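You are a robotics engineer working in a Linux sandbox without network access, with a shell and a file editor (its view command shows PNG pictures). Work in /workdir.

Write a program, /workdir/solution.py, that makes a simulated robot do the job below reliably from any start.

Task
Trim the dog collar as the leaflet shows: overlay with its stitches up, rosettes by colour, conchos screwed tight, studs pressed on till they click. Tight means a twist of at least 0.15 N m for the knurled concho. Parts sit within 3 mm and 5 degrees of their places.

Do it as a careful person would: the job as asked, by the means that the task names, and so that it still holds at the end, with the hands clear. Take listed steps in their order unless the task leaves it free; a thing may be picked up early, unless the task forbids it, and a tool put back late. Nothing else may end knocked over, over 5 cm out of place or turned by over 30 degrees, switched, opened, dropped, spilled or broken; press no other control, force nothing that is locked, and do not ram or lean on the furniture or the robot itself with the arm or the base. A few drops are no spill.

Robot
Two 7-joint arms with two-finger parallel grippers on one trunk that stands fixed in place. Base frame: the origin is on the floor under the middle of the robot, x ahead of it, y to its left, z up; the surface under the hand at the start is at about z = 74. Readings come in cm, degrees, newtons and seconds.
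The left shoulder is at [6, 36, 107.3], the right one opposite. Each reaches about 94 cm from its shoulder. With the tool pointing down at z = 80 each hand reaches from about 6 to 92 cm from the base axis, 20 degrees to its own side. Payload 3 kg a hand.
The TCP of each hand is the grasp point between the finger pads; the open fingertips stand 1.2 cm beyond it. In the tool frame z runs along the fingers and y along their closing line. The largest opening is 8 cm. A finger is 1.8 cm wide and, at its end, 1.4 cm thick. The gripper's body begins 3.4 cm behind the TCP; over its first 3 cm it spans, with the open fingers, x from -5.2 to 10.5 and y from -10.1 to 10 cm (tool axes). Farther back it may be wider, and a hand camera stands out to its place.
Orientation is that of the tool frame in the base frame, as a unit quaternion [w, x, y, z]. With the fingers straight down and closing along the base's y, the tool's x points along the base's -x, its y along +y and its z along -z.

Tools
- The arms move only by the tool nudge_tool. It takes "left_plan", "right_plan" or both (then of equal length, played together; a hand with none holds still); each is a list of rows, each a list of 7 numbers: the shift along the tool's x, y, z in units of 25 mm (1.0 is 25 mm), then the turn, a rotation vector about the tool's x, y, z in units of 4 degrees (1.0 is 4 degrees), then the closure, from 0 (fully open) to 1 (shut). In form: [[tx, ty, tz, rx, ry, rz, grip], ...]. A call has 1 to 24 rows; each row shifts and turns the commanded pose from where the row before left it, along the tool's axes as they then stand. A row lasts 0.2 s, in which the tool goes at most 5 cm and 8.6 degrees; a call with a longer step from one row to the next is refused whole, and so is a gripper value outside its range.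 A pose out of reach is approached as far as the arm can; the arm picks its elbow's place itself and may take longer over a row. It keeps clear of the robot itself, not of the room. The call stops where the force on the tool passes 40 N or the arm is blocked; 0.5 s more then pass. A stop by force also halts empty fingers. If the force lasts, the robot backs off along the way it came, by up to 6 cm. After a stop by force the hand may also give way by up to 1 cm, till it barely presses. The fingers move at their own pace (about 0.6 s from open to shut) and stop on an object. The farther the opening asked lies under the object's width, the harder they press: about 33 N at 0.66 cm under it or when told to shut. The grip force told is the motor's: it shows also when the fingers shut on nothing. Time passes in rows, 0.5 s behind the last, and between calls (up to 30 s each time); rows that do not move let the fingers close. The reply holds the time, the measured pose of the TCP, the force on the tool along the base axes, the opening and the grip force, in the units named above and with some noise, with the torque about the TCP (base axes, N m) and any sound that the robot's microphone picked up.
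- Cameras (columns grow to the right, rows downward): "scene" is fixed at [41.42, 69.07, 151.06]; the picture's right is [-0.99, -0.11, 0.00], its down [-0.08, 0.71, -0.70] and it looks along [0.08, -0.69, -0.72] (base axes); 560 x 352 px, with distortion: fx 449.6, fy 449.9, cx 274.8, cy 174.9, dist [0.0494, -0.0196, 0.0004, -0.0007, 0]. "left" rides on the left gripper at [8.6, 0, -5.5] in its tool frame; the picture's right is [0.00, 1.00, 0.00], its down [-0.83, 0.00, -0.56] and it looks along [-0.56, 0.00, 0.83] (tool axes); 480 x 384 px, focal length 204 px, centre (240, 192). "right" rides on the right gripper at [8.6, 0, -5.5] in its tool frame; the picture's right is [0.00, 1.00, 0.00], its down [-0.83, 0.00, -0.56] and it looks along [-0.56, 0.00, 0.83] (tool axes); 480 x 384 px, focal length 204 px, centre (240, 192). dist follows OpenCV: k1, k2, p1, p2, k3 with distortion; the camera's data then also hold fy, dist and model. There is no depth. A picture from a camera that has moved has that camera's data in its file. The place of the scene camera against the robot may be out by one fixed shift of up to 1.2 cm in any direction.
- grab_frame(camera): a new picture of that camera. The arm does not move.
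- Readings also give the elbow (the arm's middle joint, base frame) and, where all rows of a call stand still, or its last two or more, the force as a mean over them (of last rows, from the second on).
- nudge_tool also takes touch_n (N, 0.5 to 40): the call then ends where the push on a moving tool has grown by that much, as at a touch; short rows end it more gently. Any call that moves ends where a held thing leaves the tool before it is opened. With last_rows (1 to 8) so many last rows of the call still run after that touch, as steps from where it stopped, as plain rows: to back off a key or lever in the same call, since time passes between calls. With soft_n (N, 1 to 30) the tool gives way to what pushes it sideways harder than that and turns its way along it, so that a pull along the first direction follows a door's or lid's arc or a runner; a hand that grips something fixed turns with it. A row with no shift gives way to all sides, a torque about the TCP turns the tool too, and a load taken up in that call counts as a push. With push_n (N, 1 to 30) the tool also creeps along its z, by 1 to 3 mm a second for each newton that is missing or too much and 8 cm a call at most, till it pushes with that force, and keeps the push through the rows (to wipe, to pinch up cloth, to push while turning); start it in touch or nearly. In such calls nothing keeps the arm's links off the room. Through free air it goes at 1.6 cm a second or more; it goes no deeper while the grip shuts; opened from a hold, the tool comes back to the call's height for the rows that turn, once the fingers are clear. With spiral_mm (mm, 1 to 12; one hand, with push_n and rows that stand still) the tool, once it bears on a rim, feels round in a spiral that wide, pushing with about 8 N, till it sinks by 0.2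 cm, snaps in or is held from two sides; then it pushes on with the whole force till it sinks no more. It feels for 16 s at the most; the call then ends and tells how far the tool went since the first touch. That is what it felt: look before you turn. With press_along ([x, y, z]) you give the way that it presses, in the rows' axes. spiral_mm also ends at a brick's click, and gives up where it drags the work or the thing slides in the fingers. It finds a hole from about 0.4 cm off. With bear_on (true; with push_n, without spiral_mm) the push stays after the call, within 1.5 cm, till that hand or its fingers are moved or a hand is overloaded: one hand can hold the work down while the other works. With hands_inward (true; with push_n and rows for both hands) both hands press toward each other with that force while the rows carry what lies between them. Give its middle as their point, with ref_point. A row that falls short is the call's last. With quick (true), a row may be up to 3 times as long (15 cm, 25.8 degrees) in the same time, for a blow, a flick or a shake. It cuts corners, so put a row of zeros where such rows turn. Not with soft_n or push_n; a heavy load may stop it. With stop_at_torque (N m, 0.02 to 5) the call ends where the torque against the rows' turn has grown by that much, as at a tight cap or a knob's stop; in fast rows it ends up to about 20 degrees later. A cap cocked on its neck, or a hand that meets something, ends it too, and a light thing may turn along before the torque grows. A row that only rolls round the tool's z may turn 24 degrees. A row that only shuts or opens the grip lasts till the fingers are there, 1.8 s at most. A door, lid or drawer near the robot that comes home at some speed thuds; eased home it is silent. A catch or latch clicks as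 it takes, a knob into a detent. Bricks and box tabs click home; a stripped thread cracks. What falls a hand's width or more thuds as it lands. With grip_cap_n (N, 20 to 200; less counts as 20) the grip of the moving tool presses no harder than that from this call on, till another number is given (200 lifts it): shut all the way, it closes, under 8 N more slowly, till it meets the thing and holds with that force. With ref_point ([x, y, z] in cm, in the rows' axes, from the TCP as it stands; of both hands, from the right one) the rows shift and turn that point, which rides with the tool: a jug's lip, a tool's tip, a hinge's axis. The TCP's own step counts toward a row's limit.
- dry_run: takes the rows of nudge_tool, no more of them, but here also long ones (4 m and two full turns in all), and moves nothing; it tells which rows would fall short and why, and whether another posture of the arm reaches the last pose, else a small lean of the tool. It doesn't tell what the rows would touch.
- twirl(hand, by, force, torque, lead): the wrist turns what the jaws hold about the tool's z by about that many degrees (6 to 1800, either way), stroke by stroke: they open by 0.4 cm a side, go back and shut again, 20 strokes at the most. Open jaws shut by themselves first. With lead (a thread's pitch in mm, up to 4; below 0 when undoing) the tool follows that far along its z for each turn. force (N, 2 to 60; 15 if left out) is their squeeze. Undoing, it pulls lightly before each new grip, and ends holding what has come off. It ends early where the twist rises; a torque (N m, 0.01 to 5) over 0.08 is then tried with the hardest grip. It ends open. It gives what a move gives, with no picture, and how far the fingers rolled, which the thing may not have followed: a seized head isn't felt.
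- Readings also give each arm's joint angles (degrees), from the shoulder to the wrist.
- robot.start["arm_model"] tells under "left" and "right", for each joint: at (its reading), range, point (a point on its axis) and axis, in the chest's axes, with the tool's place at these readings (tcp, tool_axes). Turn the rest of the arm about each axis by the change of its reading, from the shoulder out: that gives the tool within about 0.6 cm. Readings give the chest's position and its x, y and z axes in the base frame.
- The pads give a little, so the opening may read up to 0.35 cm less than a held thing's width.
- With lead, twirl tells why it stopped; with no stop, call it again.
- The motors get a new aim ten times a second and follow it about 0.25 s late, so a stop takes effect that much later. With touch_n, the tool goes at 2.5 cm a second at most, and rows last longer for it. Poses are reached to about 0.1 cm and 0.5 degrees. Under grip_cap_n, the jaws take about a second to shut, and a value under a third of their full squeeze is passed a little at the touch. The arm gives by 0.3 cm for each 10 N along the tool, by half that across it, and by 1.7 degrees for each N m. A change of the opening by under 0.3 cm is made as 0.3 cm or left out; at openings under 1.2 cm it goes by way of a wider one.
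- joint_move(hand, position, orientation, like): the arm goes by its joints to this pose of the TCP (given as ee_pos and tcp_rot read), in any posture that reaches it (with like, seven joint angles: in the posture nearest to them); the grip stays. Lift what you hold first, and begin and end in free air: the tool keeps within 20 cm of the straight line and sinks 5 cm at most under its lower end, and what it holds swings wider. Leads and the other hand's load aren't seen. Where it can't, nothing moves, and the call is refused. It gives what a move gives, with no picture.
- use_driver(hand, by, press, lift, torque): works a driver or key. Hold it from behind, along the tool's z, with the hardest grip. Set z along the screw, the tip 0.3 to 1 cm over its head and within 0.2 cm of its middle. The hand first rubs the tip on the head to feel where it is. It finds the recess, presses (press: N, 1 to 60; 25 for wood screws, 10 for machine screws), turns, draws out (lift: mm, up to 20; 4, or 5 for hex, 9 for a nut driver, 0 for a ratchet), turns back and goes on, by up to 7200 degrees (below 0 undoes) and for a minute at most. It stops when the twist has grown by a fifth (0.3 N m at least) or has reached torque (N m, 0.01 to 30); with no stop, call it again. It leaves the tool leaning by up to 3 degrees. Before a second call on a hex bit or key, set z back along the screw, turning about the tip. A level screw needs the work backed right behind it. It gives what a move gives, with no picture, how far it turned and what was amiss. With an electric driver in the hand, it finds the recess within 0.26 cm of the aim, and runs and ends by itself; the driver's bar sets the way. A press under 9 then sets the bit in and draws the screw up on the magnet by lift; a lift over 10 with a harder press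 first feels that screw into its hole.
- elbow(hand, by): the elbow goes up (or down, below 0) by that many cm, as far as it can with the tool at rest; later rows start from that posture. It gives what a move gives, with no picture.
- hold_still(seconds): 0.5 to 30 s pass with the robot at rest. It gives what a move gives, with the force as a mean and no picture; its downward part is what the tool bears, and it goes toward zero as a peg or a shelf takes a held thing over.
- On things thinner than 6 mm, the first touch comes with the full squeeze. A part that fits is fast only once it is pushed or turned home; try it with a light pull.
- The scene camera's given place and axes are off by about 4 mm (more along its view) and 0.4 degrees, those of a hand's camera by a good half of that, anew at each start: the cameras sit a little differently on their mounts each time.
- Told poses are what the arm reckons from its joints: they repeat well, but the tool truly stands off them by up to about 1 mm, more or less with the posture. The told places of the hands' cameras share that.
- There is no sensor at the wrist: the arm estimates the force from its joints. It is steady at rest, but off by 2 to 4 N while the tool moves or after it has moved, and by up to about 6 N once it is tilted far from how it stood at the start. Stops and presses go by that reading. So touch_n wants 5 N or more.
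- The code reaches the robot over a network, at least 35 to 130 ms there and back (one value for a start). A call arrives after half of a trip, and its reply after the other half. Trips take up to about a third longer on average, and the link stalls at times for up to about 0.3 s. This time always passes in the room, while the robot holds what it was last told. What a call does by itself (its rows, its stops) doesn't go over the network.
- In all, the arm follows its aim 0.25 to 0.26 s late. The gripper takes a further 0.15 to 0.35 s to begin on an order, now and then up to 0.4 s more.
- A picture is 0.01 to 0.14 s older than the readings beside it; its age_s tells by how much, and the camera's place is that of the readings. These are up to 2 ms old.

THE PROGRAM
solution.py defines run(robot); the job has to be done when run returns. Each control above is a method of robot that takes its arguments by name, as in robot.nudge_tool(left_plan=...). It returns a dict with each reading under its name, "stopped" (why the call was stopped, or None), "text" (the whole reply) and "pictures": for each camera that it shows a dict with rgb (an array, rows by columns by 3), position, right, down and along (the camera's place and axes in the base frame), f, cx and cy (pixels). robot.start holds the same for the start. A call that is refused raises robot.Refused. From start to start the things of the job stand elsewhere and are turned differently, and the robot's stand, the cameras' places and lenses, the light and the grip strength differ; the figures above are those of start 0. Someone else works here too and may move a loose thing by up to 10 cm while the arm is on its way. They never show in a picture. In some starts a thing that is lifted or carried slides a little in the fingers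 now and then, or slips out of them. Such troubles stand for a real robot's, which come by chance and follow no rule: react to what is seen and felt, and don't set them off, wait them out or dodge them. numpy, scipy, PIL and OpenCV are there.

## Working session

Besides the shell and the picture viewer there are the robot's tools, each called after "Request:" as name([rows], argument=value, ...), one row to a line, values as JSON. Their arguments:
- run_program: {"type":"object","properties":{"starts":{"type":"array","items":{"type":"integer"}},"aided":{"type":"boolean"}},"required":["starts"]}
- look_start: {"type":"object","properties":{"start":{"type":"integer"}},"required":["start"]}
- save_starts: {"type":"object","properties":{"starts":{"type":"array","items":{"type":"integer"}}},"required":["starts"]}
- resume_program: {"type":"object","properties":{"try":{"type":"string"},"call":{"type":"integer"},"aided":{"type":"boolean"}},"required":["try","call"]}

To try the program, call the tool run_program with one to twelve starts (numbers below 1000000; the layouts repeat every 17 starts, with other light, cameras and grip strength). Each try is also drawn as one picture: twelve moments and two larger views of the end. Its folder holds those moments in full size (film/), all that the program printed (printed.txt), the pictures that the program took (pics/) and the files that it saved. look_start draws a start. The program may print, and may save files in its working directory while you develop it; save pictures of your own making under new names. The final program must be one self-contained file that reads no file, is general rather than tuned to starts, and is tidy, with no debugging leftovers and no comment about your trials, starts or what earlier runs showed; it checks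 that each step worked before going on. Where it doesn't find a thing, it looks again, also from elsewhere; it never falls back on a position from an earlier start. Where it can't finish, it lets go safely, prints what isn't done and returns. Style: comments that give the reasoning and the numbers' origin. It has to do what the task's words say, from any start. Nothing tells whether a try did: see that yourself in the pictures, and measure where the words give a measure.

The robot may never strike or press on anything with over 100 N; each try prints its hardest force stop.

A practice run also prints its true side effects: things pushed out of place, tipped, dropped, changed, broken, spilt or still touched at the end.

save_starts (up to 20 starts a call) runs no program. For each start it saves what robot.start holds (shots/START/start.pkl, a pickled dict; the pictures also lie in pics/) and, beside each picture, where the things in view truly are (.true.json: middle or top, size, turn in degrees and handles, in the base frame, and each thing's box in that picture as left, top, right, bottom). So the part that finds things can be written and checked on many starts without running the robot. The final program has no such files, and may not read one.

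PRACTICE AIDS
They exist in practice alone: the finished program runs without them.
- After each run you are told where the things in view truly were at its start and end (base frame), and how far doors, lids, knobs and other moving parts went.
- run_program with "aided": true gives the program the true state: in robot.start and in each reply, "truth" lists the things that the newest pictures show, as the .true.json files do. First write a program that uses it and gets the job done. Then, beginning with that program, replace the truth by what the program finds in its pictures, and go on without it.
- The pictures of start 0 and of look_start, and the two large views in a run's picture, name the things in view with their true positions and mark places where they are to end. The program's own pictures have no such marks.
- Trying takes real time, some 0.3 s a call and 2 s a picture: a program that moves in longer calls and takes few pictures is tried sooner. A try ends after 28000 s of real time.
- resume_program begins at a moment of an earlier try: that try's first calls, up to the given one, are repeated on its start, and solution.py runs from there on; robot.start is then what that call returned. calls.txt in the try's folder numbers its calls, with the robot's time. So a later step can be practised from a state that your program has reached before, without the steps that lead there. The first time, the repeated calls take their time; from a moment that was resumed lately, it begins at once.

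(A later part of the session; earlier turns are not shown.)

```bash
cd /workdir && cat src/70_job.py; cat dev_log.py dev_tail.py q1.py build.sh lg.sh
```

```text
# ---------------------------------------------------------------- the job
# Where to look for parts from: the TCP in the collar's frame and its height over the board.
LOOKOUTS = {"right": (-12, -13, 18), "left": (-12, 16, 18), "far": (3, 0, 25),
            "left end": (-12, 28, 20), "right end": (-12, -28, 20), "near": (-14, 2, 24),
            "far left": (2, 22, 18), "far right": (2, -22, 18)}
SURE, FAINT = 0.35, 0.22        # likeness: parts give 0.3 to 1.9, bare ground under 0.1, clutter up to 0.3


class Job:
    def __init__(self, robot):
        self.robot = robot
        self.arms = [Arm(robot, "left"), Arm(robot, "right")]
        self.arm = None             # the one at work; the other waits aside
        self.loose = []             # parts seen lying about
        self.fixed = []             # obstacles that are not to be taken: mounted parts and pegs
        self.tried = []             # places where a part was to be taken
        self.colours = None

    # ------------------------------------------------------------ getting ready
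    def use(self, arm):
        for other in self.arms:
            if other is not arm and self.arm in (None, other):
                other.park()
        self.arm = arm
        return arm

    def use_for(self, *points):
        """The arm at work, unless the other reaches these points with clearly more ease."""
        return self.use(min(self.arms, key=lambda a: max(70, *(a.stretch(p) for p in points)) - 2 * (a is self.arm)))

    def prepare(self):
        arm = self.use(self.arms[0])
        for place in ((48, 0, 102), (42, 8, 106), (56, -6, 106)):
            collar = find_jig(arm.look_from(place, 0))
            if collar is not None:
                break
        else:
            raise Stuck("the collar's jig isn't to be seen")
        for arm in self.arms:
            arm.bench = Bench(collar)
        for arm, lookouts in zip(self.arms, (("far", "left"), ("right",))):
            self.use(arm)
            for name in lookouts:
                self.survey(arm.bench.at(*LOOKOUTS[name]))
            self.attempt(self.calibrate, arm)
        self.read_colours()

    def calibrate(self, arm):
        """Touch the board for its height, then see the collar from all round."""
        self.use(arm)
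        spot = self.free_spots(arm.bench.at(-8, 0))[0]
        arm.travel(aim(spot + TRAVEL * UP, -90 * arm.side))
        arm.shut()
        arm.move(aim(spot + (FINGERTIP + 0.8) * UP, -90 * arm.side), step=2)
        if not arm.feel(raised(arm.tool, -1.8)):
            raise Trouble("the board wasn't felt where it was seen")
        collar = raised(arm.bench.collar, arm.tool[2, 3] - FINGERTIP - arm.bench.top)
        bench, yaw = Bench(collar), heading(collar[:3, 0])
        # Turning shows where the camera sits on the hand; two heights show which way it looks.
        views = [arm.look_from(bench.at(0, 0, TRAVEL), yaw - 90 * arm.side)]
        arm.open(8)
        views += [arm.look_from(bench.at(0, y * arm.side, height), yaw + swing * arm.side) for y, height, swing in
                  ((2, 8.5, 0), (2, 8.5, -45), (2, 8.5, -90), (2, 8.5, -135), (2, 8.5, -180), (6, TRAVEL, -90))]
        result = calibrate(views, collar)
        if result is None:
            raise Trouble(f"the {arm.name} camera's views of the collar don't agree")
        arm.correction, arm.bench = result[0], Bench(result[1])
        arm.middle += finger_middle(views[0])

    def read_colours(self):
        """Read the leaflet: a reading counts if it names the rosettes that were seen, or comes twice."""
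        arm, last = self.arm, None
        lying = sorted(part.kind for part in self.loose if KINDS[part.kind].shape is ROSETTE and part.likeness > SURE)
        for x, y, pitch in ((0, 0, -25), (2, -8, -20), (2, 8, -20), (-4, 0, -30), (0, -4, -35)):
            arm.travel(aim(arm.bench.at(x, y, 24), 0, pitch))
            self.colours = read_leaflet(arm.look(), arm.bench)
            if self.colours and (sorted(self.colours) == lying or self.colours == last):
                return
            last = self.colours or last
        raise Stuck("the leaflet can't be read")

    # ------------------------------------------------------------ knowing what lies where
    def post(self, number, height=0.0, collar=None):
        return apply(self.arm.bench.collar if collar is None else collar, (0, number * POST_PITCH, height))

    def survey(self, place):
        """Look down from this place, and take over what shows in place of what was thought to lie there."""
        arm = self.arm if self.arm.stretch(place) < REACH + 4 else self.use_for(place)
        arm.travel(arm.tool)
        arm.open(8)
        view, bench, seen = arm.look_from(place, 0), arm.bench, []

        def apart(part, place, radius):
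            return np.linalg.norm((part.centre - place)[:2]) > max(KINDS[part.kind].shape.radius, radius) + 0.4

        def rank(part):                               # a rosette's peg looks like a stud, but not the other way round
            return part.likeness + 2 * (KINDS[part.kind].shape is ROSETTE and part.likeness > 0.45)

        for part in sorted(spot(view, bench), key=rank, reverse=True):
            # The jig's posts, eyelets and buckle pass for parts, so there it takes more, and the ends are left out.
            on_jig = bench.within(part.centre, *JIG, 0.5)
            room = ((-5, 5), (-17.5, 17.5)) if on_jig else ((TABLE_X, BOARD_X[1]), BOARD_Y)
            enough = FAINT if not on_jig else 0.6 if part.kind == "stud" else SURE
            if (part.likeness > enough and bench.within(part.centre, *room)
                    and all(apart(part, o.place, o.radius) for o in self.fixed)
                    and all(apart(part, p.centre, KINDS[p.kind].shape.radius) for p in seen)):
                seen.append(part)
        around = grid((-2, 2), (-2, 2), [0])
        self.loose = seen + [old for old in self.loose if all(apart(old, new.centre, 1.1) for new in seen) and not
                             (view.shows(old.centre + around).all() and unit(old.centre - view.eye)[2] < -0.7)]

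    def obstacles(self):
        parts = [Obstacle(p.centre, KINDS[p.kind].shape.radius + 0.2, p.centre[2] + 1.0) for p in self.loose]
        posts = [Obstacle(self.post(n), 0.3, self.post(n, SHORT_POST if n % 2 else TALL_POST)[2]) for n in range(-5, 6)]
        return parts + posts + self.fixed

    def free_spots(self, near):
        """Places on the board's open near half, well away from its edges and from all parts."""
        spots = np.array([self.arm.bench.at(x, y) for x, y in grid(np.arange(-14.5, -7, 1.5), span(30, 1.5))])
        room = np.min([np.linalg.norm((spots - o.place)[:, :2], axis=1) - o.radius for o in self.obstacles()], axis=0)
        stretch = np.array([self.arm.stretch(spot) for spot in spots])
        cost = np.linalg.norm((spots - near)[:, :2], axis=1) + 20 * np.maximum(5 - room, 0) + 20 * np.maximum(stretch - 72, 0)
        return spots[np.argsort(cost)]

    def choose(self, kind, target):
        """The part of this kind to take next: an easy one first, and looking about unless it is sure."""
        def doubt(part):
            tries = sum(np.linalg.norm((place - part.centre)[:2]) < 1.5 for place in self.tried)
            return tries // 2 + (part.likeness < SURE)

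        def effort(part):
            bench = self.arm.bench
            return np.linalg.norm(part.centre - target) + 40 * (not bench.within(part.centre, BOARD_X, BOARD_Y, -1))

        first = {ROSETTE: "far", CONCHO: "left", STUD: "right"}[KINDS[kind].shape]
        for lookout in sorted(LOOKOUTS, key=lambda name: name != first):
            if any(part.kind == kind and not doubt(part) for part in self.loose):
                break
            self.survey(self.arm.bench.at(*LOOKOUTS[lookout]))
        parts = [part for part in self.loose if part.kind == kind]
        if not parts:
            raise Stuck(f"no {kind} is to be found")
        return min(parts, key=lambda part: (doubt(part), effort(part)))

    # ------------------------------------------------------------ picking up and putting down
    def inspect(self, loose):
        """Look at the part from above and from the side; its pose, and the two views."""
        arm, shape = self.arm, KINDS[loose.kind].shape
        self.loose = [part for part in self.loose if part is not loose]
        self.tried.append(loose.centre)
        upright = Found(np.append(loose.centre[:2], arm.bench.ground(loose.centre) + 1), UP, 0)
        likely = next(grips(arm, shape, upright, self.obstacles()), None)
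        above = aim(np.append(loose.centre[:2], arm.bench.top + TRAVEL), arm.yaw_of(likely.tool) if likely else 0)
        beside = min((apply(above, (-5, y, 0)) for y in (-5.5, 5.5)), key=lambda p: abs(arm.stretch(p) - 50))
        views = [arm.look_from(place, arm.yaw_of(above)) for place in (apply(above, (-CAMERA_OUT, 0, 0)), beside)]
        part = locate(shape, views, loose.centre, arm.bench.ground)
        if (likeness(shape, views[0], part) < FAINT or likeness(shape, views[1], part) < 0.12
                or not has_colour(views[0], arm.bench, loose.kind, part.centre[None])):
            raise Trouble(f"no {loose.kind} lies where one was seen")
        return self.settled(shape, part), views

    def settled(self, shape, part):
        """The part as it has to lie: flat if nearly so, and on the ground if close to it."""
        axis = -part.axis if shape is ROSETTE and part.axis[2] < 0 else part.axis
        if abs(axis[2]) > np.cos(np.radians(LEVEL)):
            axis = UP * np.sign(axis[2])
            resting = self.arm.bench.ground(part.centre, 0) + shape.height / 2
            if abs(part.centre[2] - resting) < 0.3:
                return Found(np.append(part.centre[:2], resting), axis, part.score)
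        return Found(part.centre, axis, part.score)

    def pick(self, loose):
        arm, shape = self.arm, KINDS[loose.kind].shape
        part, views = self.inspect(loose)
        grip = next((g for g in islice(grips(arm, shape, part, self.obstacles()), 60) if arm.can_reach(g.tool)), None)
        if grip is None:
            raise Trouble(f"the fingers find no room at the {loose.kind}")
        # A last look from right above the grip, as things may be moved while the arm is on its way.
        arm.travel(raised(grip.tool, 3.6))
        arm.open(grip.opening)
        last = arm.look()
        better = self.settled(shape, refine(shape, views + [last], part, turning=abs(part.axis[2]) < 1))
        if likeness(shape, last, better) < 0.12:
            raise Trouble(f"the {loose.kind} is gone from its place")
        tool = pose(grip.tool[:3, 3] + better.centre - part.centre, grip.tool[:3, :3])
        self.reach_down(tool, loose.kind)
        arm.grasp(loose.kind, 2 * shape.radius, pose(better.centre, np.tile(better.axis, (3, 1)).T))
        if shape is ROSETTE and better.centre[2] > arm.bench.top + 0.8 and not arm.bench.within(better.centre, *JIG):
            self.fixed.append(Obstacle(better.centre, 1.0, better.centre[2] + 0.6))       # the peg it lay on

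    def reach_down(self, tool, kind):
        arm = self.arm
        arm.move(raised(tool, 2.2), step=2)
        if arm.feel(raised(tool, 0.6), step=0.3) or (arm.feel(tool, step=0.2) and arm.tool[2, 3] > tool[2, 3] + 0.25):
            raise Trouble(f"the fingers met something at the {kind}")

    def put_down(self, near):
        """Set the held part on a free spot of the board, turned as far towards upright as the hand can lean.

        The hand always leans away from the robot, where the wrist has room to bend.
        """
        arm, held = self.arm, self.arm.held
        shape = KINDS[held.kind].shape
        lean = np.degrees(np.arctan2(held.axis[0], -held.axis[2]))       # its tilt, were the hand upright
        lean += 360 * (lean < -140)
        now = np.degrees(np.arcsin(arm.tool[2, 0]))
        way, limit = (1, LEAN_UP) if lean > 0 else (-1, LEAN_DOWN)
        yaw = arm.yaw_of(arm.tool) if abs(lean) < LEVEL else heading(arm.bench.collar[:3, 0]) - 180 * arm.side * (way < 0)
        outline, obstacles = hand_points(2 * shape.radius + 0.8), self.obstacles()
        for most, spot in product(range(limit, -1, -4), self.free_spots(near)[:60]):
            tilt = abs(lean - now)
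            tool = aim(spot, yaw, now + way * turn_to_rest(tilt, most - way * now))
            axis = tool[:3, :3] @ held.axis
            tool[:3, 3] += shape.underside(axis) * UP - tool[:3, :3] @ held.centre
            tool = raised(tool, max(spot[2] - apply(tool, outline)[:, 2].min(), 0))     # a finger may land first
            body = apply(tool, outline[outline[:, 2] < -3])
            if headroom(body, arm.bench, obstacles, 0.8) > 0.05 and arm.can_reach(tool):
                break
        else:
            raise Stuck(f"there is no free spot for the {held.kind}")
        arm.travel(raised(tool, 1.0))
        arm.feel(raised(tool, -0.6))
        arm.open(2 * shape.radius + 0.7)
        self.loose.append(Loose(held.kind, apply(arm.tool, held.centre), 2.0))
        arm.play(arm.still(3))
        arm.move(raised(arm.tool, 2.0), step=0.6)

    def fetch(self, kind, post):
        """Get an upright part of this kind into the hand of an arm that reaches the post."""
        for _ in range(6):
            loose = self.choose(kind, self.post(post))
            both = min(max(a.stretch(loose.centre), a.stretch(self.post(post))) for a in self.arms) <= REACH
            arm = self.use_for(loose.centre, self.post(post)) if both else self.use_for(loose.centre)
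            self.pick(loose)
            upright = angle_between(arm.held.axis, -UP) < 3
            if upright and arm.stretch(self.post(post)) <= REACH + 1:
                return
            self.put_down(arm.bench.at(-12, 0) if upright else loose.centre)
        raise Trouble(f"the {kind} won't stand upright")

    # ------------------------------------------------------------ mounting
    def collar_in(self, view):
        """The collar's frame as this view has it or, with the stitches hidden, as it was calibrated."""
        collar = track_seams(view, self.arm.bench.collar, COLLAR_SEAMS)
        return self.arm.bench.collar if collar is None else collar

    def thread_on(self, first_touch, depth):
        """Lower the held part from where it meets a post's tip; True if it sank this deep."""
        arm = self.arm
        arm.close_in(first_touch, 0.3)
        arm.feel(raised(first_touch, -depth - 0.15))
        if first_touch[2, 3] - arm.tool[2, 3] < depth - 0.13:
            arm.play(arm.still(3), push_n=8, spiral_mm=4)
        return first_touch[2, 3] - arm.tool[2, 3] > depth - 0.13

    def bring(self, kind, post, depth):
        """Fetch a part and set it this deep on the post. Returns the collar's frame as seen there."""
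        self.fetch(kind, post)
        arm, shape = self.arm, KINDS[kind].shape
        tip = (SHORT_POST if post % 2 else TALL_POST) + shape.height / 2

        def over(collar):
            return aim(self.post(post, tip, collar), heading(collar[:3, 0]) - 90 * arm.side) @ pose(-arm.held.centre)

        arm.travel(raised(over(arm.bench.collar), 2.0))
        view = arm.look()
        self.check_held(view)
        collar = self.collar_in(view)
        if not self.thread_on(over(collar), depth):
            raise Trouble(f"the {kind} doesn't go on its post")
        return collar

    def check_held(self, view):
        held, tool = self.arm.held, view.tool
        shape = KINDS[held.kind].shape
        shifts = grid(span(1.0, 0.02), span(0.1, 0.02), [0]) @ tool[:3, :3].T
        seen = max((best_shift(shape, [view], apply(tool, held.centre), tool[:3, :3] @ turn((0, a, 0)) @ held.axis, shifts, 0.7)
                    for a in span(40, 5)), key=lambda f: f.score)
        self.slid = apply(np.linalg.inv(tool), seen.centre) - held.centre, likeness(shape, view, seen), angle_between(seen.axis, UP)

    def let_go(self, shape, post, collar, seat):
        """Open, rise, and see how far the part sits over its seat; None if it isn't on the post."""
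        arm = self.arm
        arm.open(2 * shape.radius + 0.9)
        arm.move(raised(arm.tool, 3.2), step=1.5)
        view, centre = arm.look(), self.post(post, seat + shape.height / 2, collar)
        seen = best_shift(shape, [view], centre, UP, grid(span(0.12, 0.03), [0], span(0.9, 0.02)), 0.7)
        self.sat = seen.centre - centre, likeness(shape, view, seen)
        if likeness(shape, view, seen) < 0.12:
            raise Trouble("the part isn't on its post")
        self.fixed.append(Obstacle(centre, shape.radius, centre[2] + shape.height / 2))

    def take_overlay(self):
        """Pick the overlay up by its middle. Returns the collar's frame and the pose over it."""
        for x, y in ((4, 0), (0, 6), (0, -6), (-8, 0), (-14, 0)):
            self.arm.open(8)
            strap = find_overlay(self.arm.look_from(self.arm.bench.at(x, y, 25), 0), self.arm.bench)
            if strap is not None:
                break
        else:
            raise Stuck("the overlay isn't to be seen")
        arm = self.use_for(strap[:3, 3], self.post(0))
        bench = arm.bench
        # The collar is measured from the very pose at which the overlay will be, so the arm's errors cancel.
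        hover = aim(bench.at(0, 0, TRAVEL), heading(bench.collar[:3, 0]) - 90 * arm.side)
        arm.travel(hover)
        collar = self.collar_in(arm.look())
        # The leaflet leans over the board's far edge, within the gripper's half width of the overlay.
        # So the hand stays back, opened wide, and its far finger draws the overlay along the rests.
        back = np.clip(bench.local(strap[:3, 3])[0] - 11.5, 0, 1.5)
        arm.open(OVERLAY_SIZE[0] + 1.0 + 2 * back)

        def grip_on(frame):
            return aim(apply(frame, (-back, 0, FINGERTIP - OVERLAY_SIZE[2] - 0.15)), heading(frame[:3, 0]) - 90 * arm.side)

        for height in (5, 4):
            arm.travel(raised(grip_on(strap), height))
            strap = track_overlay(arm.look(), strap)
            if strap is None:
                raise Trouble("the overlay's holes and stitches aren't where it was seen")
        grip = grip_on(strap)
        grip[2, 3] = max(grip[2, 3], bench.top + FINGERTIP + 0.06)
        self.reach_down(grip, "overlay")
        arm.open(OVERLAY_SIZE[0] + 0.5)
        arm.grasp("overlay", OVERLAY_SIZE[0], strap)
        return collar, hover

    def mount_overlay(self):
        collar, hover = self.take_overlay()
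        arm, seat = self.arm, raised(collar, OVERLAY_SIZE[2])
        # A third of a degree uses up the holes' play at the outer posts, so the later tries feel for it.
        for twist in (0, 0, 0.3, -0.3):
            arm.travel(hover)
            held = pose(apply(arm.tool, arm.held.centre), collar[:3, :3])
            strap = track_overlay(arm.look(), held)
            if strap is None:
                raise Trouble("the overlay has shifted in the fingers")
            tool = moved(seat, (0, 0, 0, 0, 0, twist)) @ np.linalg.inv(strap) @ arm.tool
            if self.thread_on(raised(tool, TALL_POST), TALL_POST - 0.25):     # then the fingertips meet the collar
                break
        else:
            raise Trouble("the overlay doesn't go over the posts")
        arm.open(OVERLAY_SIZE[0] + 0.9)
        arm.move(raised(arm.tool, 4.5), step=1.5)
        strap = track_seams(arm.look(), seat, OVERLAY_SEAMS)
        self.sat = strap is not None and (np.linalg.inv(seat) @ strap)[:3, 3]
        if strap is None or np.linalg.norm((strap - seat)[:3, 3]) > 0.25:
            raise Trouble("the overlay doesn't lie flat on the collar")

    def mount_rosette(self, post, kind):
        collar = self.bring(kind, post, TALL_POST - OVERLAY_SIZE[2] - 0.1)
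        self.let_go(ROSETTE, post, collar, OVERLAY_SIZE[2])

    def mount_concho(self, post):
        collar = self.bring("concho", post, 0.3)
        arm = self.arm
        arm.held = None
        for by in (1560, 360, 360):
            arm.reply = self.robot.twirl(hand=arm.name, by=by, force=15, torque=0.2, lead=0.7)
            if "rose to the torque" in arm.reply["text"]:
                break
        else:
            raise Stuck("the concho doesn't come tight")
        self.let_go(CONCHO, post, collar, OVERLAY_SIZE[2] + ROSETTE.height)

    def mount_stud(self, post):
        collar = self.bring("stud", post, 0.4)
        arm = self.arm
        for _ in range(5):
            arm.play([[0, 0, 0.1, 0, 0, 0, 1.0]])
            if "snap" in (arm.reply.get("heard") or ""):
                break
        else:
            raise Trouble("the stud doesn't click")
        self.let_go(STUD, post, collar, OVERLAY_SIZE[2])

    # ------------------------------------------------------------ when something goes amiss
    def attempt(self, step, *arguments):
        for _ in range(10):
            try:
                return step(*arguments)
            except Trouble as trouble:
                reason = str(trouble)
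                print(f"Once more: {reason}.")
                place = self.arm.tool[:3, 3]
                self.clear_hand()
                self.survey(np.append(place[:2] - (3, 0), self.arm.bench.top + 19))
        raise Stuck(reason)

    def clear_hand(self):
        """Set down what the hand still holds, and take the hand up."""
        arm = self.arm
        try:
            if arm.held:
                arm.move(raised(arm.tool, 1.5), step=0.8)
                if arm.held.kind == "overlay":
                    raise Stuck("holding the overlay")
                self.put_down(arm.tool[:3, 3])
        except Trouble as trouble:
            print(f"While setting it down: {trouble}.")
        arm.open(max(arm.reading("grip_width") + 0.6, 2))
        arm.move(raised(arm.tool, 2), step=1)

    def work(self):
        self.prepare()
        self.attempt(self.mount_overlay)
        for post, kind in zip(TALL_POSTS, self.colours):
            self.attempt(self.mount_rosette, post, kind)
        for post in TALL_POSTS[::-1]:
            self.attempt(self.mount_concho, post)
        for post in SHORT_POSTS[::-1]:
            self.attempt(self.mount_stud, post)
        self.arm.park()




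# ======== dev only ========
import sys, time
np.set_printoptions(precision=2, suppress=True, linewidth=200)
def devlog():
    sys.stdout = open("log.txt", "w", buffering=1)
def tell(arm, tag):
    L = arm.reply
    extra = [l for l in L['text'].split('\n') if not l.split(':')[0] in L and not l.startswith(('left_', 'right_', 'chest', 'truth'))]
    print('t%.0f' % L['t'], arm.name[0], tag, arm.reading('ee_pos'), 'F', arm.reading('force'), 'w', arm.reading('grip_width'), arm.reading('grasp_force'), 'stop', L['stopped'], L.get('heard', ''), extra or '')
def _wrap(cls, name, after=None):
    f = getattr(cls, name)
    def g(self, *a, **k):
        r = f(self, *a, **k)
        after(self, r, a, k)
        return r
    setattr(cls, name, g)
TRUTH = {}
def _near(p, word=''):
    c = [t for t in TRUTH.get('last', []) if word in t['name']]
    if not c: return ''
    t = min(c, key=lambda t: np.linalg.norm(np.array(t['centre']) - p)); return f"TRUE {t['name'][:8]} d={np.array(t['centre']) - p} tilt {t['tilt']} yaw {t['yaw']}"
class Spy:
    def __init__(s, r): s.r = r; s.start = r.start; s.Refused = r.Refused; s.n = 0
    def __getattr__(s, k):
        def f(**kw):
            s.n += 1; rep = getattr(s.r, k)(**kw)
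            if k == 'grab_frame':
                TRUTH['last'] = rep.get('truth', []); TRUTH['pic'] = s.n
            if k == 'twirl' or rep.get('heard') or 'spiral_mm' in kw or (rep.get('stopped') and 'as much as was asked' not in rep['stopped']):
                h = kw.get('hand') or ('left' if 'left_plan' in kw else 'right')
                extra = [l for l in rep['text'].split('\n') if not l.startswith(('left', 'right', 'chest', 'truth', 't:'))]
                print(f"   #{s.n} {k} t{rep['t']:.0f}", rep[h + '_ee_pos'], 'F', rep[h + '_force'], 'w', rep[h + '_grip_width'], extra)
            return rep
        return f
def _p(job, *a): print(f"#{job.robot.n} t{job.arm.reply['t']:.0f} {time.strftime('%M:%S')} {job.arm.name[0]}", *a)
_wrap(Job, 'calibrate', lambda j, r, a, k: _p(j, 'cal', a[0].correction, 'mid %.2f' % a[0].middle, a[0].bench.collar[:3, 3], 'yaw %.2f' % heading(a[0].bench.collar[:3, 0])))
_wrap(Job, 'read_colours', lambda j, r, a, k: _p(j, 'colours', j.colours))
_wrap(Job, 'survey', lambda j, r, a, k: _p(j, 'loose', ' '.join('%s(%d,%d)%.1f' % (p.kind[:3], *j.arm.bench.local(p.centre)[:2].round(), p.likeness) for p in j.loose)))
_wrap(Job, 'inspect', lambda j, r, a, k: _p(j, 'inspect', a[0].kind, r[0].centre, 'tilt %.0f hd %.0f' % (angle_between(r[0].axis, UP), heading(r[0].axis)), np.array([likeness(KINDS[a[0].kind].shape, v, r[0]) for v in r[1]]), _near(r[0].centre)))
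_wrap(Job, 'pick', lambda j, r, a, k: _p(j, 'pick', j.arm.held.centre, j.arm.held.axis, 'yaw %.0f' % j.arm.yaw_of(j.arm.tool), 'w', j.arm.held_width, j.arm.reading('grasp_force')))
_wrap(Job, 'put_down', lambda j, r, a, k: _p(j, 'put_down', j.loose[-1].centre, 'pitch %.0f' % np.degrees(np.arcsin(j.arm.tool[2, 0]))))
_wrap(Job, 'check_held', lambda j, r, a, k: _p(j, 'held', j.slid[0], '%.2f tilt %.0f' % j.slid[1:], 'w', j.arm.reading('grip_width'), _near(apply(j.arm.tool, j.arm.held.centre))))
def _ci(arm, r, a, k):
    e = np.linalg.inv(raised(a[0], a[1])) @ arm.tool; TRUTH['ci'] = (e[:3, 3], Rotation.from_matrix(e[:3, :3]).as_rotvec(degrees=True))
_wrap(Arm, 'close_in', _ci)
_wrap(Job, 'thread_on', lambda j, r, a, k: _p(j, 'thread', r, 'sunk %.2f of %.2f' % (a[0][2, 3] - j.arm.tool[2, 3], a[1]), 'res', *TRUTH['ci'], 'F', j.arm.reading('force')))
_wrap(Job, 'let_go', lambda j, r, a, k: _p(j, 'sat', a[1], j.sat[0], '%.2f' % j.sat[1], 'collar', j.arm.bench.local(a[2][:3, 3]), _near(j.fixed[-1].place)))
_wrap(Job, 'mount_overlay', lambda j, r, a, k: _p(j, 'overlay', j.sat, _near(j.post(0, 0.15), 'overlay')))
def run(robot):
    import traceback
    devlog()
    job = Job(Spy(robot))
    try: job.work(); print('ALL DONE')
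    except Exception: print(traceback.format_exc())
    print(job.arm.reply['t'], file=sys.__stdout__)
_g = Spy.__getattr__
def _ga(s, k):
    f = _g(s, k)
    if k != 'twirl': return f
    def t(**kw):
        if not s.__dict__.get('tw'):
            r = f(**kw); s.tw = 'rose to' in r['text']; return r
        r = dict(s.r.hold_still(seconds=0.5)); s.n += 1; r['text'] = 'rose to the torque'; return r
    return t
Spy.__getattr__ = _ga
#!/bin/bash
cd /workdir; cat src/[1-7]*.py dev_log.py dev_tail.py $1 > solution.py; python3 -c "import solution"
#!/bin/bash
# lg.sh run start [from-pattern]
grep -v "^  File\|^    \+[a-z~^]\|^Traceback" runs/$1_start$2/log.txt | cut -c1-${3:-300}
```

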